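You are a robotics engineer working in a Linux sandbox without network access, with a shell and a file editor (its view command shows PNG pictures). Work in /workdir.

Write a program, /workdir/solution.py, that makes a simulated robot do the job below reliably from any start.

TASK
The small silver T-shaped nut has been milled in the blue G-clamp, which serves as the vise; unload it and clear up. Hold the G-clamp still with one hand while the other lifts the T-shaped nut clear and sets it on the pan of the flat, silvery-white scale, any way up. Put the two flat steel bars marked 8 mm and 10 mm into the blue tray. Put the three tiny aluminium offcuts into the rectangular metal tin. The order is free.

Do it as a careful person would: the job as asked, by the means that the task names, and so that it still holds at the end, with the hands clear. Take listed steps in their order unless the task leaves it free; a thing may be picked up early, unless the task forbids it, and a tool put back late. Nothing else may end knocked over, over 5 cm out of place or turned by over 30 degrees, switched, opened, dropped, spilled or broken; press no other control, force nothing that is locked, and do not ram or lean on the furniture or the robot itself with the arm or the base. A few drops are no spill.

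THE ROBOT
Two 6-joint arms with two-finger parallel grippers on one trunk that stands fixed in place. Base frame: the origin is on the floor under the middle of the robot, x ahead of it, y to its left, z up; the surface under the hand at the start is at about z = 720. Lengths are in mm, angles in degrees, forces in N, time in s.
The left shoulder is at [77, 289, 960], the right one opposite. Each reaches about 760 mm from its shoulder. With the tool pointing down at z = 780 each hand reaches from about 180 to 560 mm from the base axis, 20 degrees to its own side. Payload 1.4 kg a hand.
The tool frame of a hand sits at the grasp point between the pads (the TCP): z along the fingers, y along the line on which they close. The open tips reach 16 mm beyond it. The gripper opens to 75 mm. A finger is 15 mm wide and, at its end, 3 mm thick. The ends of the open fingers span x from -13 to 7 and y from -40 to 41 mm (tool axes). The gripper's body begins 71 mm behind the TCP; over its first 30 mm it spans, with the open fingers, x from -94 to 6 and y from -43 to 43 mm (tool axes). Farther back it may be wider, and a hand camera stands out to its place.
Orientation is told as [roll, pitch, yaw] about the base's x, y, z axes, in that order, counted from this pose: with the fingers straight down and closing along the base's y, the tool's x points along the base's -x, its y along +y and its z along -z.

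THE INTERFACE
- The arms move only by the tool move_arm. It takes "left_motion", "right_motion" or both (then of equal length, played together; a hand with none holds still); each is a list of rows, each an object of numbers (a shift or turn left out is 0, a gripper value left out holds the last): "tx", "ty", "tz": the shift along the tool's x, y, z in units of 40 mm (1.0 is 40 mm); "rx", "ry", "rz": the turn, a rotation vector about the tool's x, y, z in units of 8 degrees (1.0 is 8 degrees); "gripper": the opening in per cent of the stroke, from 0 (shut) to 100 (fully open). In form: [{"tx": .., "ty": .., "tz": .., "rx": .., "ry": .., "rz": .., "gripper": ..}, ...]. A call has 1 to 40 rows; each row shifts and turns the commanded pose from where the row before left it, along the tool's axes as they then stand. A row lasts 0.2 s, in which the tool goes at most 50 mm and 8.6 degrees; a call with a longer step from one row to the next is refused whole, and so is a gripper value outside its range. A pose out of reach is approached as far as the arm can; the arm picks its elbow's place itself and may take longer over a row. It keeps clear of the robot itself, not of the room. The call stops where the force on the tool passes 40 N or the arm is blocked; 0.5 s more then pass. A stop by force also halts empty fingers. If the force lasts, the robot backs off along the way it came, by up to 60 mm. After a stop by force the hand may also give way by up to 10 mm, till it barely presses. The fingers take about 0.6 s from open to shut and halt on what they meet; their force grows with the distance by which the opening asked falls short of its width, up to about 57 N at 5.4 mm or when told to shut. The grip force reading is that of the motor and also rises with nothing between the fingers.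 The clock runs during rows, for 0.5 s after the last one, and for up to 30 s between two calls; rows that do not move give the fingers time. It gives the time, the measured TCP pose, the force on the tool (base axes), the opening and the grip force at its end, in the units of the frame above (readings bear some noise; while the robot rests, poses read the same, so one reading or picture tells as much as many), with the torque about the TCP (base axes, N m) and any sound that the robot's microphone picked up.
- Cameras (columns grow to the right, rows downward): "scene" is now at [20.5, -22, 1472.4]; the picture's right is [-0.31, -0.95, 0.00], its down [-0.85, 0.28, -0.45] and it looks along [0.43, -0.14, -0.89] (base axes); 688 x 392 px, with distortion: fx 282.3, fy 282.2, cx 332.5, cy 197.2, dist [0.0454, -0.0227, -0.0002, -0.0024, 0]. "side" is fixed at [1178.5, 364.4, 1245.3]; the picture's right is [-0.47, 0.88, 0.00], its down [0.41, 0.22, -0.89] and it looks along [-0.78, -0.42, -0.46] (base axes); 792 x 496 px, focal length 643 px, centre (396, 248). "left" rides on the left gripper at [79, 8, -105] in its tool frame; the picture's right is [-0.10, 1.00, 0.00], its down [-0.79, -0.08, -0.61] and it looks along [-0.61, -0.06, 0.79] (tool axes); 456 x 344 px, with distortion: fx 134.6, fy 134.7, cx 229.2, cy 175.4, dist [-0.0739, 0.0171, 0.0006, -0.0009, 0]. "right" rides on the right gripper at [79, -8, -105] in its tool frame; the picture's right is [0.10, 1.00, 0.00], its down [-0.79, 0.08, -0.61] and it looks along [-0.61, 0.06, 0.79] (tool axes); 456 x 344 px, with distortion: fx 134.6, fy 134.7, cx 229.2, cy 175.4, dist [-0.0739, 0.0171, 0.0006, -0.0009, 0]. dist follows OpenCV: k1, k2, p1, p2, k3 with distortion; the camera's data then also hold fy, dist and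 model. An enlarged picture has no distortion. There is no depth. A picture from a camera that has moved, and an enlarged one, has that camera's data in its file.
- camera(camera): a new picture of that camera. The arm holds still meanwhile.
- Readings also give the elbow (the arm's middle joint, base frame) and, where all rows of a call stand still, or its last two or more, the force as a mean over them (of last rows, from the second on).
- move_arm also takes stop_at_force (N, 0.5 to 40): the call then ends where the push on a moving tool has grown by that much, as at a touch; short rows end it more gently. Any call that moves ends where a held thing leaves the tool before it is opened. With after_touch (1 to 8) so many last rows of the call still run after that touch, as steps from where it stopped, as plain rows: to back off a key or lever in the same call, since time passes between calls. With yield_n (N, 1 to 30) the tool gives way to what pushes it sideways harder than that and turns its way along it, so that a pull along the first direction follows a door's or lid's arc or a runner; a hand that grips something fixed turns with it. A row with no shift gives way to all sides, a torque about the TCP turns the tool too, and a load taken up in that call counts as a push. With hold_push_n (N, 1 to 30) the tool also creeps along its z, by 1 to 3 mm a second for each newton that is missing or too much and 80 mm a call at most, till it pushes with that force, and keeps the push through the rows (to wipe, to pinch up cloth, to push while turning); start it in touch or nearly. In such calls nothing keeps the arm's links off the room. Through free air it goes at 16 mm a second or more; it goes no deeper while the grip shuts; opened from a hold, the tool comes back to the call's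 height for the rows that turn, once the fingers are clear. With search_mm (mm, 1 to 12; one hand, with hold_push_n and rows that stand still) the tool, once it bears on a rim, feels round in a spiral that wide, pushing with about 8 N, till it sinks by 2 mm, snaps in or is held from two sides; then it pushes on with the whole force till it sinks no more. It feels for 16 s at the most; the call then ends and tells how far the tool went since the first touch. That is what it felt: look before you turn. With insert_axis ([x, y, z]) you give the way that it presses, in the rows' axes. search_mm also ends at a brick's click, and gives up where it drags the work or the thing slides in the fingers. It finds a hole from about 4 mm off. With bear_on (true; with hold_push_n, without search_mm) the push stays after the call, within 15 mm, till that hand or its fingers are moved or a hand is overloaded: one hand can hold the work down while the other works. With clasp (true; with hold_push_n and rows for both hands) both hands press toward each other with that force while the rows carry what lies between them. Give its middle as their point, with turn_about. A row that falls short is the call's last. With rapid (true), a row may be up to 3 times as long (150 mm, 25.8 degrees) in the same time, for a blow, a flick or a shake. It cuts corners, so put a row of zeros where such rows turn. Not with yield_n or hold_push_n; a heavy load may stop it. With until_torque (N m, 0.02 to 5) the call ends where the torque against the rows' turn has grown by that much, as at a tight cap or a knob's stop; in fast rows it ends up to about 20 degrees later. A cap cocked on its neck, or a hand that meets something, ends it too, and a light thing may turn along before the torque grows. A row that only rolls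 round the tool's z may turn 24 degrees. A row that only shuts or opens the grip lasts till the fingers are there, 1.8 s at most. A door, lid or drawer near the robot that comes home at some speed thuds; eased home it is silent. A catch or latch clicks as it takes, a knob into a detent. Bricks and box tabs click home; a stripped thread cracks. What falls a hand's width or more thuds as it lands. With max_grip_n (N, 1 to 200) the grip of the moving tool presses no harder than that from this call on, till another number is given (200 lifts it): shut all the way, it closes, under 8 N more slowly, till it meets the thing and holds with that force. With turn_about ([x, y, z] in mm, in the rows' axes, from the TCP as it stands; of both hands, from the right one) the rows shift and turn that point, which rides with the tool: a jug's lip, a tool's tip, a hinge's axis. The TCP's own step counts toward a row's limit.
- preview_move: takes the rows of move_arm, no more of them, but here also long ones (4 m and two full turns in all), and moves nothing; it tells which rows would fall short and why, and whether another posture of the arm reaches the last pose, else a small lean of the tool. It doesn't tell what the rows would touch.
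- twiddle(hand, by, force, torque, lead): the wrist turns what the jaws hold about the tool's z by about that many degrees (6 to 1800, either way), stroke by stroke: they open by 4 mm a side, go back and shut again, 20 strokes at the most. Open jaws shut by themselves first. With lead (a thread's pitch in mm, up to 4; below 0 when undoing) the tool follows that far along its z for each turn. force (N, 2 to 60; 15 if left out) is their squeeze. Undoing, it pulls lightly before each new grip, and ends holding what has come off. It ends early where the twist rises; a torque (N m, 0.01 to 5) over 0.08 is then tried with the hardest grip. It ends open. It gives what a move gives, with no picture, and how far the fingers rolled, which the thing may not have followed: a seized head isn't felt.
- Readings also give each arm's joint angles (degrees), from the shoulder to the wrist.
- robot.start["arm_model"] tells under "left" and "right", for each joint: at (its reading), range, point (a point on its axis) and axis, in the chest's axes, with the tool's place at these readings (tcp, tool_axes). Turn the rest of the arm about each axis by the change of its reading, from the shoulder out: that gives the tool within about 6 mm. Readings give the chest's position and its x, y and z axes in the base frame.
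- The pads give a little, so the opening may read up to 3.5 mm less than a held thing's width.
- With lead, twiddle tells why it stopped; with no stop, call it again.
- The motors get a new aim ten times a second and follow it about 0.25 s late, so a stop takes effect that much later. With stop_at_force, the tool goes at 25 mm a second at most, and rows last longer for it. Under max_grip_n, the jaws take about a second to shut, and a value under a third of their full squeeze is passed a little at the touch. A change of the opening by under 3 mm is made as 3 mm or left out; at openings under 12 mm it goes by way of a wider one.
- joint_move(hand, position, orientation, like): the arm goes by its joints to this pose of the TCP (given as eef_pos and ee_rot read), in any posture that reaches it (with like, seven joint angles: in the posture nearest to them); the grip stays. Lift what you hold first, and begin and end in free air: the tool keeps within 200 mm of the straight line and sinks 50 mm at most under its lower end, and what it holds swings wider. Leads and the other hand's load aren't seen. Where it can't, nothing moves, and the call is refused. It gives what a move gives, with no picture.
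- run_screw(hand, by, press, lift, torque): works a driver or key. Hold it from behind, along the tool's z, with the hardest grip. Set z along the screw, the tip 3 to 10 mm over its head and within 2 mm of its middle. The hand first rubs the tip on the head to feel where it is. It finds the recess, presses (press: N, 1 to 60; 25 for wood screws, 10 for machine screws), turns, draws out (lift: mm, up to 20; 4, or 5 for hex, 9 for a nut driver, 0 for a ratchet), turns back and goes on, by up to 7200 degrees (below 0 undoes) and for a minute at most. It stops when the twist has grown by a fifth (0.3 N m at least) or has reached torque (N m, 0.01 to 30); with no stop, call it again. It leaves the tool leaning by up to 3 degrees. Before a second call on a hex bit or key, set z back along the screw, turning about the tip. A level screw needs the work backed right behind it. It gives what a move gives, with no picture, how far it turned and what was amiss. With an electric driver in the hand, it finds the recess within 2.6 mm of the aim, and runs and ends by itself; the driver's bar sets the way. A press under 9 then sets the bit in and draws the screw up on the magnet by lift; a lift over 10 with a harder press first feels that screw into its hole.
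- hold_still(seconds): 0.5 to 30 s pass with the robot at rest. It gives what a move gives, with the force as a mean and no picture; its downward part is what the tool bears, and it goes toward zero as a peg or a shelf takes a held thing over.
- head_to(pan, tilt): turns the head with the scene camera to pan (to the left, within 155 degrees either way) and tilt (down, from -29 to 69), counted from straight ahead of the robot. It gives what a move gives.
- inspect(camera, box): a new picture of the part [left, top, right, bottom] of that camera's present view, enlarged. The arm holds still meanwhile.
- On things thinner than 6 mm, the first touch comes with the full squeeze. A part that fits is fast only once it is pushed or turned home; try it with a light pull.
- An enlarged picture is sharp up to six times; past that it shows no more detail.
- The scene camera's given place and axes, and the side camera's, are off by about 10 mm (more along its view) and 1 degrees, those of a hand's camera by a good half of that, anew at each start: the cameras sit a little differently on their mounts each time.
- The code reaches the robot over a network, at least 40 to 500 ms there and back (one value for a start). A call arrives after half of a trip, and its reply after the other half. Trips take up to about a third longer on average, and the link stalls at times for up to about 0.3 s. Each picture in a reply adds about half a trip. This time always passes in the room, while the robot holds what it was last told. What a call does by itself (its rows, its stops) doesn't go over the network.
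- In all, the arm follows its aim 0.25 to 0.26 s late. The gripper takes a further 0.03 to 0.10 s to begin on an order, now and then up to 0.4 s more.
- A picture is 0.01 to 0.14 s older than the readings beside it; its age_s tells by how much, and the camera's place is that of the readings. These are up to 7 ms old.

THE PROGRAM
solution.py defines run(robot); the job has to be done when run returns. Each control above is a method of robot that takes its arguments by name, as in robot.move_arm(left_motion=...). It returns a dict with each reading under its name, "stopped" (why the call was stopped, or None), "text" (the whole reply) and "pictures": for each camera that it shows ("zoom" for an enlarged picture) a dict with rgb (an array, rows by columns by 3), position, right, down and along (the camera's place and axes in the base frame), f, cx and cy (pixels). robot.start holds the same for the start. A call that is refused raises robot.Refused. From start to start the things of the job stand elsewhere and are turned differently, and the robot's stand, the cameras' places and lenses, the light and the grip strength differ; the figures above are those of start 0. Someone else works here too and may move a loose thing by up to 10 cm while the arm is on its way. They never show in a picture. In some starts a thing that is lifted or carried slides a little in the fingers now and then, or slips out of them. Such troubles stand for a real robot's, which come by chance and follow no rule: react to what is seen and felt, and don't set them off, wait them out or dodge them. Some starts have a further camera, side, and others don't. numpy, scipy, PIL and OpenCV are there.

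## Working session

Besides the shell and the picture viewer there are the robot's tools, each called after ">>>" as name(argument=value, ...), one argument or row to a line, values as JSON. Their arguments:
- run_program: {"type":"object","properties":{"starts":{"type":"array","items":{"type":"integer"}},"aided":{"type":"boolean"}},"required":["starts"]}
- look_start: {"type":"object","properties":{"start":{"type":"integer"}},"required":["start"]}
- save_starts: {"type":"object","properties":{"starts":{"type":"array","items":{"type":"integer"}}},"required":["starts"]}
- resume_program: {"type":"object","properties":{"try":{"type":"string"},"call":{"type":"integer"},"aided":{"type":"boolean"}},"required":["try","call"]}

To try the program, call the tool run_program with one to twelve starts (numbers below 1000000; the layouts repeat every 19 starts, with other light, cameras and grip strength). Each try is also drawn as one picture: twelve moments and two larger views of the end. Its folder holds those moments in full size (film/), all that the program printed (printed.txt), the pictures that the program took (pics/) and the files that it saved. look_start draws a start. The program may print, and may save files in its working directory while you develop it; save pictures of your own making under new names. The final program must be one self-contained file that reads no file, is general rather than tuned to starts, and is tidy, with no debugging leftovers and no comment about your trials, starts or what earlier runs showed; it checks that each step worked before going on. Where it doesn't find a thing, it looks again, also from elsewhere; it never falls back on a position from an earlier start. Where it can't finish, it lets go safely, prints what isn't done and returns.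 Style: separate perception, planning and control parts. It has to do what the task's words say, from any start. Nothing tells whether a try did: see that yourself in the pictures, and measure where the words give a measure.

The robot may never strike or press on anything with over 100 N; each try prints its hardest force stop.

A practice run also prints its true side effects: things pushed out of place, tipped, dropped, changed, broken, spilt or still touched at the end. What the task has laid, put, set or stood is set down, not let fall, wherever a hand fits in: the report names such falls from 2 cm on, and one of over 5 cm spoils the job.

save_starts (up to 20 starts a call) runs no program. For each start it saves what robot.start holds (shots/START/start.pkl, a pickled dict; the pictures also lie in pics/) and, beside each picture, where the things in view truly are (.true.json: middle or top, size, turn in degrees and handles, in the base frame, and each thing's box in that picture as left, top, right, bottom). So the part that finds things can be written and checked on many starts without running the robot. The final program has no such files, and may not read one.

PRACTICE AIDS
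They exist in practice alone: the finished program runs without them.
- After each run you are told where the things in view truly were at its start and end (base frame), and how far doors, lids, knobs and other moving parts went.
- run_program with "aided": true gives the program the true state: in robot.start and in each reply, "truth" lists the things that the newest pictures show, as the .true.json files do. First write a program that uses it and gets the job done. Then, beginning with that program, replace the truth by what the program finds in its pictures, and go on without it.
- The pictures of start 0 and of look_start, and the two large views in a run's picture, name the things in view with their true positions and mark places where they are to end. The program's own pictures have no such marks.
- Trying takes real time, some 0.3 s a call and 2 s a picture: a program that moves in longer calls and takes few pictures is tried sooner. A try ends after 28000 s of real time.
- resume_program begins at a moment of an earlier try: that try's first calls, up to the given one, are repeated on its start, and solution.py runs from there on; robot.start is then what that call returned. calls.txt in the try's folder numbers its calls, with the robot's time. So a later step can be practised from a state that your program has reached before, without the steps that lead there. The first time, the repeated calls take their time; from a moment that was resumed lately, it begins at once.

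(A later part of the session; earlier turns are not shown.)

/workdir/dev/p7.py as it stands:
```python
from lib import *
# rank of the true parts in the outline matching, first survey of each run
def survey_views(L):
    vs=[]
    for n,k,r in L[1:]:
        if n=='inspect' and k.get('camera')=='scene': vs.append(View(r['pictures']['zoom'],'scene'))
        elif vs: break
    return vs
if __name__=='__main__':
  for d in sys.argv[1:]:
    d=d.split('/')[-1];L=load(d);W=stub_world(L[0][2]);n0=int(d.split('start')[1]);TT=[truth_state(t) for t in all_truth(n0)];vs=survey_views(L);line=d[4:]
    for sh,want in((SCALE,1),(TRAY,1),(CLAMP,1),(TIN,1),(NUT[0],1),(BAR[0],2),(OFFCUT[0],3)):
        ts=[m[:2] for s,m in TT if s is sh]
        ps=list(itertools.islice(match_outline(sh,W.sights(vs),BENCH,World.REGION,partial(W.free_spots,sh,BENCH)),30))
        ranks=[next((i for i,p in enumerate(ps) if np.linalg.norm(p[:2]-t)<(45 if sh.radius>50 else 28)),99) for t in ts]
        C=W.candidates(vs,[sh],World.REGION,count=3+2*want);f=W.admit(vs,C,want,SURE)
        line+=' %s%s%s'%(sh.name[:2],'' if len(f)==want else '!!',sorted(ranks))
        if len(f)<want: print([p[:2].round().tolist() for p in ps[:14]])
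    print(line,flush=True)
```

```bash
cd /workdir; cat src/d_world.py
```

```text
class ArmModel:
    """Where a hand and its camera truly are, given the pose that the motors read."""

    WANDER = np.array([1.1, 1.1, 1.1, 0.004, 0.004, 0.003])

    def __init__(self, belief, kinematics, mount):
        self.belief, self.kinematics, self.mount = belief, kinematics, mount
        self.offsets = belief.add(0, radians([0.5, 0.6, 0.5, 3.3, 1.4, 3.1]))
        self.sag = belief.add(0, radians([0.5, 0.5, 1.0, 0.5]))
        self.stand = belief.add(0, [13, 2, 4, 0.01, 0.01, 0.001])
        self.lens = belief.add(0, [3, 3, 8, 0.007, 0.007, 0.007])
        self.wander = belief.add(0, self.WANDER)
        self.slots = np.concatenate([self.offsets, self.sag, self.stand, self.lens, self.wander])
        self.last_seen = pose()

    def tool(self, reading, mean=None):
        mean = self.belief.mean if mean is None else mean
        joints = self.kinematics.solve(reading)[0]
        _, shoulder, elbow, wrist, yaw, _ = np.moveaxis(joints, -1, 0)
        pitch = shoulder + elbow + wrist
        load = vectors(np.sin(shoulder), np.sin(shoulder + elbow), np.sin(pitch), np.tanh(3 * yaw))
        bent = joints + mean[self.offsets]
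        bent[..., 1:5] += load * mean[self.sag]
        root, wander = pose(self.kinematics.root), mean[self.wander]
        plain, true = self.kinematics.forward(np.stack([joints, bent]))
        true = root @ twist(mean[self.stand]) @ inverse(root) @ true @ inverse(plain) @ reading
        return pose(true[..., :3, 3] + wander[:3], rot(wander[3:]) @ true[..., :3, :3])

    def reading(self, tool, rounds=3):
        """What the motors must read for the hand to be at a pose."""
        reading = tool
        for _ in range(rounds):
            reading = tool @ inverse(self.tool(reading)) @ reading
        return reading

    def eye(self, mean=None):
        """The camera's pose in the tool frame."""
        return self.mount @ twist((self.belief.mean if mean is None else mean)[self.lens])

    def camera(self, mean, view):
        return self.tool(view.given @ inverse(self.mount), mean) @ self.eye(mean)

    def arrive(self, view):
        """Take note that the arm has moved on since its last picture."""
        distance, angle = apart(self.last_seen, view.given)
        self.belief.fade(self.wander, 0.9 * np.exp(-distance / 200 - angle), self.WANDER)
        self.last_seen = view.given


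def place_of(frame):
    return np.array([frame[0, 3], frame[1, 3], np.arctan2(frame[1, 0], frame[0, 0])])


def cast(view, camera, pixels, height):
    """Where the rays through pixels meet a level plane."""
    rays = view.rays(pixels) @ camera[:3, :3].T
    return (camera[:3, 3] + rays * ((height - camera[2, 3]) / np.minimum(rays[:, 2:], -1e-3)))[:, :2]


def edge_nearness(sights, height, origin, cell, shape):
    """On a grid in a level plane: how near an edge of each direction is, and last how near any are."""
    points, tangents = [], []
    for view, camera in sights:
        free = view.blocked[tuple(np.round(view.points[:, ::-1]).astype(int).T)] == 0
        here, ahead = (cast(view, camera, (view.points + k * view.tangents)[free], height) for k in (0, 1))
        points.append((here - origin) / cell)
        tangents.append(unit(ahead - here))
    near = np.exp(-0.5 * np.square(distance_maps(np.concatenate(points), np.concatenate(tangents), shape) / 1.4))
    busy = near.mean(0, keepdims=True)
    return np.round(100 * np.concatenate([near - busy, busy])).astype(np.int16)


def match_outline(shape, sights, level, region, allowed):
    """Yield the places (x, y, yaw) in a region at which a part's outline meets the edges seen, best first."""
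    outline, cell = shape.outline, np.clip(shape.radius / 25, 1.0, 2.5)
    spots = vectors(*np.meshgrid(*[np.arange(low, high, cell) for low, high in region.T]))
    (rows, columns), rim = spots.shape[:2], int(shape.radius / cell) + 2
    near = edge_nearness(sights, level + outline.point[:, 2].mean(), region[0] - rim * cell, cell,
                         (rows + 2 * rim, columns + 2 * rim))

    def mean_at(points, layers):
        total = np.zeros((rows, columns), np.int16)
        for (u, v), layer in zip(np.round(points[:, :2] / cell).astype(int) + rim, layers):
            total += near[layer, v:v + rows, u:u + columns]
        return total / np.float32(100 * max(len(points), 1))

    lengthwise = np.abs(outline.tangent[:, 0]) > 0.7
    best, best_yaw = np.zeros((2, rows, columns), np.float32)
    for yaw in np.arange(0, shape.period, 1.6 * cell / shape.radius):
        turn = about(Z, yaw).T
        along, across = (mean_at(outline.point[part] @ turn, direction_bin(outline.tangent[part] @ turn))
                         for part in (lengthwise, ~lengthwise))
        score = (along + across + np.minimum(along, across)) / 3
        if len(shape.lettering):
            score += 0.3 * mean_at(shape.lettering @ turn, itertools.repeat(BINS))
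        best_yaw[score > best] = yaw
        np.maximum(best, score, out=best)
    good = best > 0.2
    best[good] *= allowed(spots[good])
    while best.max() > 0.2:
        v, u = np.unravel_index(best.argmax(), best.shape)
        yield np.append(spots[v, u], best_yaw[v, u])
        cv2.circle(best, (int(u), int(v)), int(0.45 * shape.size[1] / cell), 0, -1)


def blueness(sights, points):
    """How much bluer than red the pictures are at these points, from -1 to 1."""
    colours = [np.zeros((0, 3))]
    for view, camera in sights:
        local = apply(inverse(camera), points)
        colours.append(sample(view.rgb, view.pixels(local))[view.shows(local)])
    red, _, blue = np.concatenate(colours).T
    return np.median((blue - red) / (blue + red + 1)) if len(red) else 0.0


Trial = namedtuple("Trial", "likeness place thing fit")

# How like a part something must look to be taken for it from afar and from close by, and to be worth a closer look.
SURE, LIKELY, FAINT = 0.7, 0.58, 0.45


class World:
    """What is known of the bench: the parts on it and the errors of the cameras and arms."""

    REGION = np.array([[130.0, -780.0], [860.0, 780.0]])

    def __init__(self, arms):
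        self.belief = Belief()
        self.head = self.belief.add(0, [5, 5, 18, 0.013, 0.013, 0.013])
        self.models = {hand: ArmModel(self.belief, arm.kinematics, arm.mount) for hand, arm in arms.items()}
        self.lasting = len(self.belief.mean)
        self.things = []
        self.clutter = None

    def locate(self, mean, view):
        if view.camera == "scene":
            return view.given @ twist(mean[self.head])
        return self.models[view.camera].camera(mean, view)

    def sights(self, views):
        return [(view, self.locate(self.belief.mean, view)) for view in views]

    def frame(self, thing):
        return thing.frame(self.belief.mean)

    def size(self, thing):
        return self.belief.mean[thing.slot[3:]]

    def all(self, shape):
        return [thing for thing in self.things if thing.shape.name == shape.name]

    def first(self, shape):
        return next(iter(self.all(shape)), None)

    def holders(self):
        return [thing for thing in self.things if thing.shape.floor]

    def over_floor(self, holder, spots):
        """Which spots lie well within the floor of a holder."""
        local, floor = apply(inverse(self.frame(holder)), np.insert(spots, 2, 0, -1)), holder.shape.floor
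        return (np.abs(local[..., :2] - floor.middle) < np.divide(floor.size, 2) - 8).all(-1)

    def lies_in(self, thing, holder):
        return thing.level > BENCH and self.over_floor(holder, self.frame(thing)[:2, 3])

    def new_thing(self, shape, place, level, spread=(2.5, 2.5, 0.05)):
        return Thing(shape, self.belief.add(np.append(place, shape.size), np.append(spread, shape.slack)), level)

    def sighted_thing(self, view, shape, place, level, spread):
        """A part supposed at a place in a picture: it moves with the errors of that camera."""
        thing = self.new_thing(shape, place, level, spread)
        marks = apply(self.frame(thing), [[0, 0, shape.size[2]], [10, 0, shape.size[2]]])
        rays = apply(inverse(self.locate(self.belief.mean, view)), marks)

        def seen_place(mean):
            camera = self.locate(mean, view)
            ways = rays @ camera[:3, :3].T
            middle, ahead = camera[:3, 3] + ways * (marks[:, 2:] - camera[2, 3]) / ways[:, 2:]
            return np.append(middle[:2], (ahead - middle) @ about(Z, place[2])[:, 1] / 10)

        self.belief.tie(thing.slot[:3], seen_place, self.camera_slots(view))
        return thing

    def stow(self, shape, holder, local):
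        """Add a part that lies at a known place in a holder."""
        thing = self.new_thing(shape, place_of(self.frame(holder) @ local), BENCH + holder.shape.floor.height)
        self.belief.tie(thing.slot[:2], lambda mean: (holder.frame(mean) @ local)[:2, 3], holder.slot[:3])
        thing.stowed = True
        self.things.append(thing)
        return thing

    def camera_slots(self, view):
        return self.head if view.camera == "scene" else self.models[view.camera].slots

    def showing(self, views, thing):
        points = thing.points(self.belief.mean, thing.shape.outline.point)
        return [view for view, camera in self.sights(views) if view.shows(apply(inverse(camera), points)).any()]

    def gap(self, thing, other, mean):
        """The distance between the footprints of two parts."""
        return min(b.outside(mean, a.points(mean, a.shape.outline.point)).min()
                   for a, b in ((thing, other), (other, thing)))

    def fit(self, views, things):
        occluders = self.things + [thing for thing in things if thing not in self.things]
        return self.belief.fit(views, things, occluders, self.locate, self.camera_slots(views[0]))

    def calibrate_mount(self, view):
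        """Find a hand's camera relative to its open fingertips."""
        model, size = self.models[view.camera], len(self.belief.mean)
        tips = self.new_thing(FINGERTIPS, np.zeros(3), 0, np.zeros(3))
        fit = self.belief.fit([view], [tips], [], lambda mean, _: model.eye(mean), model.lens)
        if fit.support[tips] > 0.75:
            self.belief.adopt(fit)
        self.belief.truncate(size)
        return fit.support[tips] > 0.75

    def likeness(self, views, thing, mean):
        """How well the pictures bear a part out: it is in sight, its edges are there, and no others cross it."""
        shape, top = thing.shape, thing.level + mean[thing.slot[5]]
        near = [other for other in self.things if other is not thing and self.gap(thing, other, mean) < 40]
        (found, shown, foreign), length, in_sight = np.zeros((3, 3)), 1, False
        for view in views:
            trace = Trace(view, [thing] + near, self.things + [thing], mean, self.locate)
            own, in_sight = trace.owner == 0, in_sight | trace.seen[0]
            if own.any():
                found += np.bincount(trace.axis[own], trace.measure(mean, 0)[2][own], 3)
                shown += np.bincount(trace.axis[own], trace.share[own], 3)
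                length += (trace.share * trace.blur)[own].sum() / shape.blur * shape.spacing
                spots = cast(view, self.locate(mean, view), view.points[trace.unexplained(mean)], top)
                foreign += np.histogram(thing.outside(mean, spots), [-1e3, -shape.blank, 0, 6])[0]
        inner, on_top, around = foreign / length
        weakest = (found[:2] / np.maximum(shown[:2], 6)).min()
        lettering = min(inner, 0.15) if len(shape.lettering) else 0
        return (0.6 * found.sum() / max(shown.sum(), 1) + 0.4 * weakest + lettering - 1.3 * on_top - 0.3 * around
                - max(0.45 - np.mean(in_sight), 0))

    def colour_fits(self, views, thing):
        """The tray is bluer than the bench round it, and the tin is not."""
        if thing.shape not in (TRAY, TIN):
            return True
        inside, outside = (blueness(self.sights(views), thing.points(self.belief.mean, thing.shape.outline.point * scale))
                           for scale in ([0.8, 0.8, 1], [1.5, 1.6, 0]))
        return (inside - outside > 0.11) == (thing.shape is TRAY)

    def free_spots(self, shape, level, spots):
        """Where the middle of such a part could be at a level, given the other parts."""
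        free, held = np.ones(len(spots), bool), np.full(len(spots), level == BENCH)
        margin = 0.35 * shape.size[:2].min()
        for other in self.things:
            if other.shape is CLAMP:
                free &= other.distance(self.belief.mean, np.insert(spots, 2, level + 4, 1), 50) > min(margin, 6)
            elif other.shape.floor and BENCH + other.shape.floor.height == level:
                held |= self.over_floor(other, spots)
            elif other.level == level:
                free &= other.outside(self.belief.mean, spots) > margin
        return free & held

    def try_thing(self, views, shape, place, level, spread=(2.5, 2.5, 0.05)):
        """The likeness of a part supposed at a place, and the belief that would result."""
        size = len(self.belief.mean)
        thing = self.sighted_thing(views[0], shape, place, level, spread)
        views, trial = self.showing(views, thing), Trial(-1.0, place, thing, None)
        if views and self.colour_fits(views, thing):
            fit = self.fit(views, [thing])
            trial = Trial(self.likeness(views, thing, fit.mean), place, thing, fit)
        self.belief.truncate(size)
        return trial

    def candidates(self, views, shapes, region, levels=(BENCH,), count=4):
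        """Trials of a part at the likeliest places in a region, best first."""
        trials = []
        for shape, level in itertools.product(shapes, levels):
            if self.free_spots(shape, level, cuboid(*np.linspace(*region, 15).T, [0])[:, :2]).any():
                places = match_outline(shape, self.sights(views), level, region, partial(self.free_spots, shape, level))
                trials += [self.try_thing(views, shape, place, level) for place in itertools.islice(places, count)]
        return sorted(trials, key=lambda trial: -trial.likeness)

    def admit(self, views, candidates, wanted, least):
        """Add the best candidates to the world, as far as they are convincing."""
        found = []
        for likeness, place, thing, _ in candidates:
            if len(found) < wanted and likeness > least - 0.1 and self.free_spots(thing.shape, thing.level, place[None, :2]):
                trial = max((self.try_thing(views, thing.shape, place, thing.level) for _ in range(2)),
                            key=lambda trial: trial.likeness)
                if trial.likeness > least:
                    self.belief.adopt(trial.fit)
                    self.things.append(trial.thing)
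                    found.append(trial.thing)
        return found

    def find_near(self, views, shapes, point, reach, least):
        """Look round a point for one part, on the bench and in the holders, and add it to the world."""
        levels = {BENCH} | {BENCH + holder.shape.floor.height for holder in self.holders() if shapes[0].radius < 50}
        candidates = self.candidates(views, shapes, point[:2] + [[-reach], [reach]], sorted(levels))
        return next(iter(self.admit(views, candidates, 1, least)), None)

    def shows_elsewhere(self, views, thing):
        """Whether the pictures show a part some way off the place where it is believed to be."""
        middle = self.frame(thing)[:2, 3]
        self.things.remove(thing)
        candidates = self.candidates(views, [thing.shape], middle + [[-120], [120]], [thing.level], 2)
        self.things.append(thing)
        return any(trial.likeness > SURE and np.linalg.norm(trial.place[:2] - middle) > 12 for trial in candidates)

    def map_clutter(self, views):
        """Note where strong edges that belong to no known part suggest other things on the bench."""
        spots = []
        for view, camera in self.sights(views):
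            pixels = view.points[view.strengths > 0.45]
            foreign = np.ones(len(pixels), bool)
            for thing, share in itertools.product(self.things, (-0.6, 0, 0.5, 1)):
                height = thing.level + share * thing.shape.size[2]
                foreign &= thing.outside(self.belief.mean, cast(view, camera, pixels, height)) > 5
            spots.append(cast(view, camera, pixels[foreign], BENCH + 8))
        spots = np.concatenate(spots)
        self.clutter = cKDTree(spots[cKDTree(spots).query(spots, [8])[0][:, 0] < 6])

    def observe(self, views):
        """Correct the belief with a hand's pictures, and tell how well each part in them was borne out."""
        self.models[views[0].camera].arrive(views[0])
        things = [thing for thing in self.things if self.showing(views, thing)]
        fit = self.fit(views, things)
        doubted = [thing for thing in things if fit.support[thing] < 0.4]
        if doubted:
            rest = self.fit(views, [thing for thing in things if thing not in doubted])
            fit = Fit(rest.mean, rest.covariance, fit.support | rest.support, fit.extent | rest.extent)
        if sum(fit.extent[thing] for thing in things if fit.support[thing] > 0.55) > 25:
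            self.belief.adopt(fit)
        return fit

    def in_sight(self, thing, eye):
        """The share of a part's top outline that no other part hides from a point."""
        points = thing.points(self.belief.mean, thing.shape.outline.point)
        return 1 - Trace.hidden(points, eye, [other for other in self.things if other is not thing],
                                self.belief.mean).mean()

    def forget(self):
        self.things = []
        self.belief.truncate(self.lasting)
```

```bash
cd /workdir; cat src/e_plan.py
```

```text
# ======================================================================================
# Planning
# ======================================================================================

# A pose of a hand relative to a part, before and after the fingers have turned the part into line
# with them, with the opening to come in with and the width to expect.
Grasp = namedtuple("Grasp", "cost hand thing local held opening width lean roll")
# A pose of a hand relative to a holder at which a carried part stands on the holder's floor.
Drop = namedtuple("Drop", "cost thing local")
# All that it takes to put one part away; hold is the other hand's grasp of the clamp, if one is needed.
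Plan = namedtuple("Plan", "cost grasp drop hold")

BARRED = 100.0
TRAVEL_HEIGHT = 72.0
COLUMN = (0.0, 25.0, 50.0, 75.0)
RELEASE_SPARE = 7.0
# The front, side and top of the beam on which the arms stand.
BEAM = np.array([150.0, 420.0, 860.0])


def other_hand(hand):
    return HANDS[1 - HANDS.index(hand)]


def holdable_lines():
    """Stretches of the clamp that two fingers can grip squarely: both ends and the width."""
    line = clamp_centre_line()
    frame = [[*a + 4 * unit(b - a), *b - 4 * unit(b - a), 21.5] for a, b in zip(line, line[1:])]
    return np.array(frame + [[start, *SCREW_AXIS, end, *SCREW_AXIS, 11.6] for start, end in ((-76, -62), (-15, 0))])


HOLDS = holdable_lines()


def shortfall(value, wanted, scale):
    return np.square(np.maximum(wanted - value, 0) / scale)


def clearance_cost(clearance, wanted=10.0, least=1.0):
    return shortfall(clearance, wanted, 3) + BARRED * (clearance < least)


def crowding_cost(gap):
    return shortfall(gap, 38, 7) + BARRED * (gap < 8)


def best_of(plans):
    return min((plan for plan in plans if plan.cost < BARRED), key=lambda plan: plan.cost, default=None)


def carry_points(frames, points):
    """Each set of points taken through its own frame."""
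    return points @ frames[:, :3, :3].swapaxes(1, 2) + frames[:, None, :3, 3]


def lowest(tool, opening):
    """The height of the hand's lowest point."""
    balls = apply(tool, Gripper.BALLS[:, :3])[..., 2] - Gripper.BALLS[:, 3]
    return np.minimum(apply(tool, Gripper.fingers(opening))[..., 2].min(-1), balls.min(-1))


def beyond_beam(tool):
    """How far each of the hand's balls lies in front of the beam, beside it and above it."""
    x, y, z = np.moveaxis(apply(tool, Gripper.BALLS[:, :3]), -1, 0)
    return vectors(x, np.abs(y), z) - BEAM


def pinch_pose(axes, spot, tip_height, band, opening):
    """Tool poses whose lower tip is at tip_height and whose pads meet a band of heights over a spot."""
    tips = carry_points(pose(axes=axes), Gripper.fingers(opening))[..., 2].min(1)
    pads = apply(pose(axes=axes), Gripper.PAD)
    heights = pads[..., 2] + (tip_height - tips)[:, None]
    touching = (heights > band[0]) & (heights < np.maximum(band[1], heights.min(1, keepdims=True) + 3))
    middle = (pads * touching[..., None]).sum(1) / np.maximum(touching.sum(1), 1)[:, None]
    return pose(np.column_stack([spot - middle[:, :2], tip_height - tips]), axes)


class Planner:
    """Chooses poses for the hands by random search on smooth costs."""

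    def __init__(self, world):
        self.world = world
        self.random = np.random.default_rng(1)

    def minimise(self, cost, bounds, count=900):
        low, high = np.array(bounds, float).T
        trials = self.random.uniform(low, high, (count, len(low)))
        for scale in np.geomspace(0.1, 0.012, 6):
            costs = cost(trials)
            best = trials[np.argsort(costs)[:14]]
            jitter = self.random.normal(0, scale * (high - low), (12 * len(best), len(low)))
            trials = np.concatenate([best, np.clip(np.repeat(best, 12, 0) + jitter, low, high)])
        return best[:1], costs.min()

    @staticmethod
    def with_dear_part(costs, dear, keep=200):
        """Add a slow cost for the best candidates only, and rule out the others."""
        chosen = np.argsort(costs)[:keep]
        total = costs + 10 * BARRED
        total[chosen] = costs[chosen] + dear(chosen)
        return total

    def bearing(self, hand, point):
        offset = point[:2] - self.world.models[hand].kinematics.root[:2]
        return np.arctan2(offset[1], offset[0])

    def reach_cost(self, hand, tools, rise=TRAVEL_HEIGHT):
        """The cost of coming near the beam at each pose, and near the joints' limits there and on the way up."""
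        model = self.world.models[hand]
        readings = model.reading(tools, 2)
        margin, above = degrees(model.kinematics.margin(np.stack([readings, raised(readings, rise)])))
        beam = (np.linalg.norm(np.maximum(beyond_beam(readings), 0), axis=-1) - Gripper.BALLS[:, 3]).min(-1)
        return (shortfall(np.maximum(margin, 0), 12, 5) + (margin < 1e-6) * (BARRED - margin)
                + shortfall(above, 6, 4) + clearance_cost(beam, 26, 12))

    def distance(self, points, skip=(), within=30.0):
        """The distance of points from the nearest known part."""
        result, low = np.full(points.shape[:-1], within), points[..., 2] < BENCH + 52 + within
        for thing in self.world.things:
            if thing not in skip and low.any():
                result[low] = np.minimum(result[low], thing.distance(self.world.belief.mean, points[low], within))
        return result

    def obstacle_cost(self, tools, fingers, floor, skip):
        """The cost of coming near parts and clutter with the hand, and near the floor with its body."""
        points, balls = carry_points(tools, fingers), apply(tools, Gripper.BALLS[:, :3])
        body = np.minimum(self.distance(balls, within=50.0), balls[..., 2] - floor) - Gripper.BALLS[:, 3]
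        clutter, low = np.full(points.shape[:-1], 8.0), points[..., 2] < BENCH + 18
        clutter[low] = np.minimum(self.world.clutter.query(points[low][:, :2], distance_upper_bound=8)[0], 8)
        return (clearance_cost(self.distance(points, skip, 12.0).min(1)) + clearance_cost(body.min(1), 14, 3)
                + shortfall(clutter.min(1), 8, 3))

    def grasp(self, hand, thing, headings, hold=None):
        """The best way for a hand to take a small part by two opposite sides, beside the other hand's hold."""
        frame, (length, width, height) = self.world.frame(thing), self.world.size(thing)
        yaw, long = place_of(frame)[2], length > Gripper.STROKE - 20

        def poses(trials):
            heading, lean, roll, slide, spare = trials.T
            turn = heading - yaw
            skew = wrap(2 * turn) / 2 if long else wrap(4 * turn) / 4
            across = np.where(long | (np.abs(np.cos(turn)) > np.sqrt(0.5)), width, length)
            span = np.minimum(length * np.abs(np.sin(turn)) + width * np.abs(np.cos(turn)),
                              (across + 24 * np.abs(np.sin(skew))) / np.maximum(np.cos(skew), 0.1))
            opening = np.minimum(span + 2 * spare, Gripper.STROKE)
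            spot = frame[:2, 3] + slide[:, None] * vectors(np.cos(heading - skew), np.sin(heading - skew))
            axes, flank = attitude(heading, lean, roll), min(height, 12)
            tools = pinch_pose(axes, spot, thing.level + 1.5, (thing.level, thing.level + flank), opening)
            return tools, opening, skew, across, flank - np.abs(axes[:, 2, 1]) * (opening + across) / 2

        def cost(trials, hold=hold):
            _, lean, roll, slide, spare = trials.T
            tools, opening, skew, _, bite = poses(trials)
            costs = (np.square(degrees(skew) / (9 if long else 14)) + BARRED * (np.abs(skew) > radians(40 if long else 45))
                     + np.square(degrees(roll) / (3.5 if long else 5)) + np.square((degrees(lean) - 18) / 25)
                     + np.square(slide / (0.1 * length)) + shortfall(spare, 12, 4) + shortfall(bite, 6, 1)
                     + BARRED * (bite < 2.5) + self.reach_cost(hand, tools))

            def dear(chosen):
                result = self.obstacle_cost(tools[chosen], Gripper.fingers(opening[chosen]), thing.level, [thing])
                if hold:
                    column = raised(tools[chosen], np.array(COLUMN)[:, None])
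                    gap = self.arm_gap(hand, column, 50, self.tool(hold)[None], hold.opening).min(0)
                    result += crowding_cost(gap)
                return result
            return self.with_dear_part(costs, dear)

        best, _ = self.minimise(cost, [headings, radians([0, 54]), radians([-12, 12]),
                                       (-0.3 * length, 0.3 * length), (4, 12)])
        tool, opening, skew, across, _ = (values[0] for values in poses(best))
        local = inverse(frame) @ tool
        held = pose(axes=about(Z, -skew)) @ local
        held[:3, 3] -= held[:3, 1] * (held[:3, 1] @ (held[:3, 3] - height / 3 * Z))
        return Grasp(cost(best, None)[0], hand, thing, local, held, opening, across, best[0, 1], best[0, 2])

    def tool(self, plan):
        """The pose of the hand at a grasp or a drop, by what is now known of its part."""
        return self.world.frame(plan.thing) @ plan.local

    def load(self, grasp):
        """Points on a grasped part, in the tool frame."""
        length, width, height = self.world.size(grasp.thing)
        grid = cuboid(np.linspace(-length, length, int(length / 8) + 1) / 2, np.linspace(-width, width, 4) / 2, (0, height))
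        return apply(inverse(grasp.held), grid)

    def drop(self, grasp, holder, goal):
        """The best pose at which to set a grasped part down near one of a holder's spots."""
        frame, load, spots, leeway = self.world.frame(holder), self.load(grasp), np.array(goal.spots), goal.leeway
        bearing, level = self.bearing(grasp.hand, frame[:3, 3]), BENCH + holder.shape.floor.height
        points = np.concatenate([load, Gripper.fingers(grasp.width + 2 * RELEASE_SPARE)])
        skip = [grasp.thing] + [holder] * (holder.shape is SCALE)
        tilt_scale = 6 if grasp.thing.shape in BAR else 14

        def poses(trials):
            spot = spots[np.minimum(trials[:, 0].astype(int), len(spots) - 1)] + trials[:, 1:3]
            turned = pose(axes=attitude(*trials[:, 3:].T))
            middle = apply(frame, np.insert(spot, 2, 0, 1)) - apply(turned, load.mean(0))
            middle[:, 2] = level + 1 - apply(turned, points)[..., 2].min(1)
            return pose(middle) @ turned

        def cost(trials):
            tools = poses(trials)
            tilt = degrees(np.hypot(trials[:, 4] - grasp.lean, trials[:, 5] - grasp.roll))
            costs = (np.square(trials[:, 1:3] / leeway).sum(1) + np.square(tilt / tilt_scale)
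                     + 0.3 * np.square(trials[:, 3] - bearing) + self.reach_cost(grasp.hand, tools))

            def dear(chosen):
                room = self.distance(apply(tools[chosen], load) * [1, 1, 0] + (level + 4) * Z, skip, 8.0).min(1)
                return self.obstacle_cost(tools[chosen], points, level, skip) + shortfall(room, 8, 2)
            return self.with_dear_part(costs, dear, 300)

        best, total = self.minimise(cost, [(0, len(spots)), *[(-side, side) for side in leeway],
                                           (bearing - 1.9, bearing + 1.9), radians([0, 54]), radians([-12, 12])], 1500)
        return Drop(total, holder, inverse(frame) @ poses(best)[0])

    def arm_balls(self, hand, tools, opening):
        """Balls (centres and radii) that cover the hand and the arm up to its elbow at each pose."""
        kinematics = self.world.models[hand].kinematics
        links = kinematics.links(kinematics.solve(tools)[0])
        fingers = Gripper.fingers(opening)[1::5]
        parts = [(apply(tools, fingers), 4), (apply(tools, Gripper.BALLS[:, :3]), Gripper.BALLS[:, 3]),
                 (apply(links[4], np.outer([-30, -65], X)), 36), (apply(links[3], np.outer([0, 35], Z)), 42),
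                 (apply(links[2], vectors(-60, 0, np.arange(0, 240, 45))), 42), (apply(links[1], np.outer([200, 264], Z)), 42)]
        radii = [np.broadcast_to(radius, centres.shape[-2]) for centres, radius in parts]
        return np.concatenate([centres for centres, _ in parts], -2), np.concatenate(radii)

    def arm_gap(self, hand, tools, opening, other_tools, other_opening):
        """For each pose of one hand, the least distance between the arms over all poses of the other."""
        centres, radii = self.arm_balls(hand, tools, opening)
        others, other_radii = self.arm_balls(other_hand(hand), other_tools, other_opening)
        gaps = [cKDTree(others[:, other_radii == radius].reshape(-1, 3)).query(centres)[0] - radius
                for radius in np.unique(other_radii)]
        return (np.min(gaps, 0) - radii).min(-1)

    def hold(self, clamp, plan):
        """The best way for the other hand to grip the clamp's frame or screw while a plan is carried out."""
        grasp = plan.grasp
        hand, frame = other_hand(grasp.hand), self.world.frame(clamp)
        bearing = self.bearing(hand, frame[:3, 3])
        working, onward = self.way_out(grasp.hand, self.tool(grasp), grasp.opening), self.onward(plan)

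        def poses(trials):
            index = np.minimum(trials[:, 0].astype(int), len(HOLDS) - 1)
            start, end = (apply(frame, HOLDS[index, k:k + 3]) for k in (0, 3))
            middle, width = start + (trials[:, :1] - index[:, None]) * (end - start), HOLDS[index, 6]
            heading = np.arctan2(*(end - start).T[1::-1]) + trials[:, 1]
            heading += np.pi * (np.cos(heading - bearing - trials[:, 5]) < 0)
            opening = width + 2 * trials[:, 4]
            band = middle[:, 2:] - 2, middle[:, 2:] + 2
            axes = attitude(heading, *trials[:, 2:4].T)
            return pinch_pose(axes, middle[:, :2], middle[:, 2] - 10, band, opening), opening, width

        def cost(trials):
            tools, opening, width = poses(trials)
            costs = (np.square(degrees(trials[:, 1]) / 2.5) + np.square(degrees(trials[:, 3]) / 8) + 0.5 * (width < 15)
                     + np.square((degrees(trials[:, 2]) - 18) / 30) + shortfall(trials[:, 4], 10, 4)
                     + self.reach_cost(hand, tools))

            def dear(chosen):
                fingers = Gripper.fingers(opening[chosen])
                points = carry_points(tools[chosen], fingers)
                inside = self.distance(np.concatenate([points, points + 7 * Z], 1), within=12.0).min(1)
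                gap, later = (self.arm_gap(hand, tools[chosen], 45, poses_of_other, grasp.opening)
                              for poses_of_other in (working, onward))
                return (self.obstacle_cost(tools[chosen], fingers, BENCH, [clamp]) + clearance_cost(inside, 8)
                        + crowding_cost(gap) + 0.3 * np.maximum(35 - later, 0) + 15 * (later < 17))
            return self.with_dear_part(costs, dear, 500)

        best, total = self.minimise(cost, [(0, len(HOLDS)), radians([-6, 6]), radians([0, 56]), radians([-20, 20]),
                                           (6, 12), (-0.6, 0.6)], 2500)
        tool, opening, width = (values[0] for values in poses(best))
        local = inverse(frame) @ tool
        return Grasp(total, hand, clamp, local, local, opening, width, best[0, 2], best[0, 3])

    def onward(self, plan):
        return self.sweep(plan.grasp.hand, self.tool(plan.grasp), self.tool(plan.drop), plan.grasp.opening)

    def transfer(self, hand, thing, headings, holder, goal, hold=None):
        grasp = self.grasp(hand, thing, headings, hold)
        drop = self.drop(grasp, holder, goal)
        return Plan(grasp.cost + drop.cost, grasp, drop, None)

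    def plan(self, thing, holder, goal):
        """The best plan for either hand, if there is any."""
        middle = self.world.frame(thing)[:3, 3]
        return best_of(self.transfer(hand, thing, self.bearing(hand, middle) + radians([-132, 132]), holder, goal) for hand in HANDS)

    def plan_with_hold(self, thing, holder, goal, clamp):
        """Try each hand at each side of a part, adapting its grasp and the other hand's hold to each other in turns."""
        place, plans = place_of(self.world.frame(thing)), []
        sides = [(hand, side + radians([-45, 45])) for hand in HANDS for side in place[2] + radians([0, 90, 180, 270])]
        openings = [(self.transfer(hand, thing, headings, holder, goal), headings) for hand, headings in sides]
        for plan, headings in sorted(openings, key=lambda opening: opening[0].cost):
            for _ in range(3):
                if plan.cost < min([BARRED] + [earlier.cost - 4 for earlier in plans]):
                    hold = self.hold(clamp, plan)
                    plans.append(plan._replace(cost=plan.cost + hold.cost, hold=hold))
                    plan = self.transfer(plan.grasp.hand, thing, headings, holder, goal, hold)
        return best_of(plans)

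    def viewpoint(self, hand, point, turn=0.0, lean=0.3, distance=220.0, steepness=1.0):
        """A pose from which the hand's camera looks down on a point, past the fingers."""
        eye, bearing = self.world.models[hand].eye(), self.bearing(hand, point)

        def poses(trials):
            tools = pose(point + trials[:, :3], attitude(trials[:, 3], trials[:, 4]))
            return raised(tools, np.maximum(BENCH + TRAVEL_HEIGHT + 10 - lowest(tools, Gripper.STROKE), 0))

        def cost(trials):
            tools = poses(trials)
            sight = point - apply(tools, eye[:3, 3])
            aside = np.arccos(np.clip((unit(sight) * (tools[:, :3, :3] @ unit(Z - 0.3 * X))).sum(1), -1, 1))
            return (np.square(aside / 0.3) + np.square(steepness * np.arccos(-unit(sight)[:, 2]) / 0.5)
                    + np.square((np.linalg.norm(sight, axis=1) - distance) / 50) + 3 * self.reach_cost(hand, tools, 0)
                    + np.square((trials[:, 3] - bearing - turn) / 0.25) + np.square((trials[:, 4] - lean) / 0.25))

        best, _ = self.minimise(cost, [(-300, 300), (-300, 300), (80, 230), (bearing - 1.2, bearing + 1.2), (0, 0.8)])
        return poses(best)[0]

    def route(self, hand, start, goal, opening):
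        """Waypoints that rise from one pose, cross above everything by turning the joints, and sink to another."""
        model = self.world.models[hand]
        ends = np.array([start, goal])
        high = raised(ends, np.maximum(BENCH + TRAVEL_HEIGHT - lowest(ends, opening), 0))
        joints = model.kinematics.solve(model.reading(high))[0]
        share = np.linspace(0, 1, 3 + int(np.abs(joints[1] - joints[0]).max() / radians(6)))[1:-1]
        across = model.tool(model.kinematics.forward(joints[0] + np.outer(share, joints[1] - joints[0])))
        bottom = lowest(high, opening)
        across = raised(across, bottom[0] + share * (bottom[1] - bottom[0]) - lowest(across, opening))
        beyond = beyond_beam(across) - Gripper.BALLS[:, 3:] - 20
        across = raised(across, np.maximum(np.where(beyond[..., :2].max(-1) < 0, -beyond[..., 2], 0).max(-1), 0))
        return np.concatenate([high[:1], across, high[1:], ends[1:]])

    def sweep(self, hand, start, goal, opening):
        """Poses at short steps along a route."""
        path = [start, *self.route(hand, start, goal, opening)]
        return np.concatenate([blend(a, b, np.linspace(0, 1, 1 + int(apart(a, b)[0] / 30), endpoint=False))
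                               for a, b in zip(path, path[1:])])

    def way_out(self, hand, start, opening):
        model = self.world.models[hand]
        return self.sweep(hand, start, model.tool(model.kinematics.parking), opening)

    def retreat(self, hand, start, opening, other_start, other_opening):
        """Where on its own way out a hand should wait so that the other can leave; None if it can stay."""
        way, others_way = self.way_out(hand, start, opening), self.way_out(other_hand(hand), other_start, other_opening)
        passing, waiting = (self.arm_gap(hand, way, opening, tools, other_opening) for tools in (others_way[:1], others_way))
        room = np.minimum(np.minimum(np.minimum.accumulate(passing), waiting), 25)
        stop = np.argmax(room > room.max() - 4)
        return way[stop] if stop else None

    def standoff(self, hand, tool, thing):
        """The lowest safe pose above another from which the hand's camera sees a part well."""
        model = self.world.models[hand]
        poses = raised(tool, TRAVEL_HEIGHT + np.array([0, 30, 60, 90]))
        shares = [self.world.in_sight(thing, eye) for eye in apply(poses, model.eye()[:3, 3])]
        reached = model.kinematics.margin(model.reading(poses)) > 0
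        return poses[np.argmax(np.minimum(shares, 0.9) * reached)]
```

```bash
cd /workdir; cat src/f_control.py; cat dev/s2.py; cat dev/solution_dev.py
```

```text
# ======================================================================================
# Control
# ======================================================================================

# The clamp is held lightly, since a full squeeze would twist it into line with the fingers.
FULL_GRIP, LIGHT_GRIP = 200.0, 14.0


class Trouble(Exception):
    """A step did not go as planned."""


def read_pose(reply, hand):
    axes = Rotation.from_euler("xyz", reply[hand + "_ee_rot"], degrees=True).as_matrix() @ DOWN
    return pose(reply[hand + "_eef_pos"], axes)


class Arm:
    """Drives one arm. Poses here are those that the motors read."""

    FRICTION = radians([0.2, 0.8, 0.45, 0.4, 0.2, 0.25])
    ROW_TURN = radians(6)
    ROWS_PER_CALL = 40

    def __init__(self, robot, hand, reply):
        self.robot, self.hand = robot, hand
        self.kinematics = Kinematics(reply["chest position"], hand)
        self.read(reply)
        self.command = self.reading
        self.wide = View(robot.camera(camera=hand)["pictures"][hand], hand)
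        self.mount = inverse(self.reading) @ self.wide.given

    def read(self, reply):
        self.reading, self.opening = read_pose(reply, self.hand), reply[self.hand + "_opening"]

    def joints(self, reading):
        return np.clip(self.kinematics.solve(reading)[0], self.kinematics.LOW - 0.03, self.kinematics.HIGH + 0.03)

    def send(self, rows, **options):
        for first in range(0, len(rows), self.ROWS_PER_CALL):
            reply = self.robot.move_arm(**{self.hand + "_motion": rows[first:first + self.ROWS_PER_CALL]}, **options)
            self.read(reply)
            if reply["stopped"] or "out of reach" in reply["text"]:
                self.halt(reply["stopped"] or "fell short")

    def halt(self, reason):
        """After a call that was cut short, the command is wherever the arm has got to."""
        self.command = self.reading
        raise Trouble(f"the {self.hand} arm {reason}")

    def rows_to(self, command):
        """The rows that take the commanded pose straight to another."""
        distance, angle = apart(self.command, command)
        count = max(1, int(np.ceil(max(distance / 48, angle / radians(8.4)))))
        path = blend(self.command, command, np.linspace(0, 1, count + 1))
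        self.command = command
        numbers = [(*step[:3, 3] / 40, *degrees(rotvec(step[:3, :3])) / 8) for step in inverse(path[:-1]) @ path[1:]]
        return [dict(zip(("tx", "ty", "tz", "rx", "ry", "rz"), map(float, row))) for row in numbers]

    def follow(self, waypoints, stride=30.0, opening=None, rest=1):
        """Run through waypoints, starting and ending gently and leading each joint by its friction."""
        path = np.array([self.reading, *waypoints])
        joints = self.joints(path)
        distances, angles = np.array(list(map(apart, path, path[1:]))).T
        turns = np.maximum(angles, np.abs(np.diff(joints, axis=0)).max(1))
        lengths = np.maximum(np.maximum(distances / stride, turns / self.ROW_TURN), 1e-3)
        marks, rows = np.append(0, np.cumsum(lengths)), []
        ease = np.minimum(np.arange(1, 3 + int(marks[-1] * 1.1)) * 0.35, 1)
        ease = np.minimum(ease, ease[::-1])
        lead, last = self.joints(self.command) - joints[0], joints[0]
        for mark in np.cumsum(ease) / ease.sum() * marks[-1]:
            index = min(np.searchsorted(marks, mark), len(lengths)) - 1
            aim = self.joints(blend(path[index], path[index + 1], (mark - marks[index]) / lengths[index]))
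            lead, last = np.clip(lead + 3 * (aim - last), -self.FRICTION, self.FRICTION), aim
            rows += self.rows_to(self.kinematics.forward(aim + lead))
        rows += [{"tz": 0.0} for _ in range(rest)]
        if opening is not None:
            rows[len(rows) // 2]["gripper"] = float(100 * opening / Gripper.STROKE)
        self.send(rows)
        if apart(self.reading, self.kinematics.forward(last))[0] > 30:
            self.halt("did not get where it was sent")

    def grip(self, opening, force=FULL_GRIP):
        self.send([{"gripper": float(100 * min(opening / Gripper.STROKE, 1))}], max_grip_n=force)

    def settle_parked(self):
        """Give the robot the parking pose outright, so that the commanded pose is known again."""
        parking = self.kinematics.parking
        turns = Rotation.from_matrix(parking[:3, :3] @ DOWN).as_euler("xyz", degrees=True)
        self.read(self.robot.joint_move(hand=self.hand, position=parking[:3, 3].tolist(), orientation=turns.tolist()))
        self.command = parking

    def picture(self, point, zoom):
        """An enlarged picture round a point that is given in the camera's frame."""
        box = self.wide.box(self.wide.pixels(point), zoom)
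        for _ in range(3):
            view = View(self.robot.inspect(camera=self.hand, box=box)["pictures"]["zoom"], self.hand)
            if apart(view.given, self.reading @ self.mount)[0] < 1.5:
                break
            self.read(self.robot.hold_still(seconds=0.5))
        return view


class Head:
    """Covers the bench with enlarged pictures from the scene camera."""

    FOCAL = 1250.0

    def __init__(self, robot):
        self.robot = robot

    def pictures(self, pan, roots):
        self.robot.head_to(pan=pan, tilt=58)
        wide = View(self.robot.camera(camera="scene")["pictures"]["scene"], "scene")
        grid = cuboid(*[np.arange(low, high + 1, 20) for low, high in World.REGION.T], [BENCH + 15])
        grid = grid[np.min([np.linalg.norm((grid - root)[:, :2], axis=1) for root in roots], 0) < 800]
        pixels = np.clip(wide.pixels(apply(inverse(wide.given), grid)), 0, wide.size)
        zoom = self.FOCAL / wide.focal[0]
        width, height = wide.size / zoom
        boxes = []
        for row in self.centres(pixels[:, 1], height):
            band = pixels[np.abs(pixels[:, 1] - row) < height / 3, 0]
            boxes += [wide.box(np.array([column, row]), zoom) for column in self.centres(band, width)]
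        return [View(self.robot.inspect(camera="scene", box=box)["pictures"]["zoom"], "scene") for box in boxes]

    @staticmethod
    def centres(values, size):
        """The middles of overlapping tiles that cover a range."""
        low, high = values.min() + size / 2, values.max() - size / 2
        return np.linspace(low, high, 1 + int(np.ceil(max(high - low, 0) / (0.9 * size))))
from rp import *
from p7 import survey_views
for s in (SCALE,TRAY,TIN,CLAMP): s.size_range=s.size-9,s.size+9;s.slack=s.slack*3
for d in sys.argv[1:]:
    d=d.split('/')[-1];L=load(d);W=stub_world(L[0][2]);LL=looks(L)
    for i,h,ps,last in LL:
        if i<10: W.calibrate_mount(View(ps[0],h))
    vs=survey_views(L)
    for sh,want in((SCALE,1),(TRAY,1),(CLAMP,1),(TIN,1),(NUT[0],1),(BAR[0],2),(OFFCUT[0],3)):
        W.admit(vs,W.candidates(vs,[sh],World.REGION,count=3+2*want),want,SURE)
    for i,h,ps,last in LL:
        if 10<i<46: W.observe(masked(W,h,ps,last))
    print(d[-4:],' '.join('%s %s'%(t.shape.name[:2],(W.size(t)-(t.shape.size if t.shape.radius>50 or t.shape in NUT else 0)).round(1)) for t in W.things),flush=True)
import sys
sys.path.insert(0, '/workdir/dev')
import dbg


def run(robot):
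    dbg.main(robot)
```

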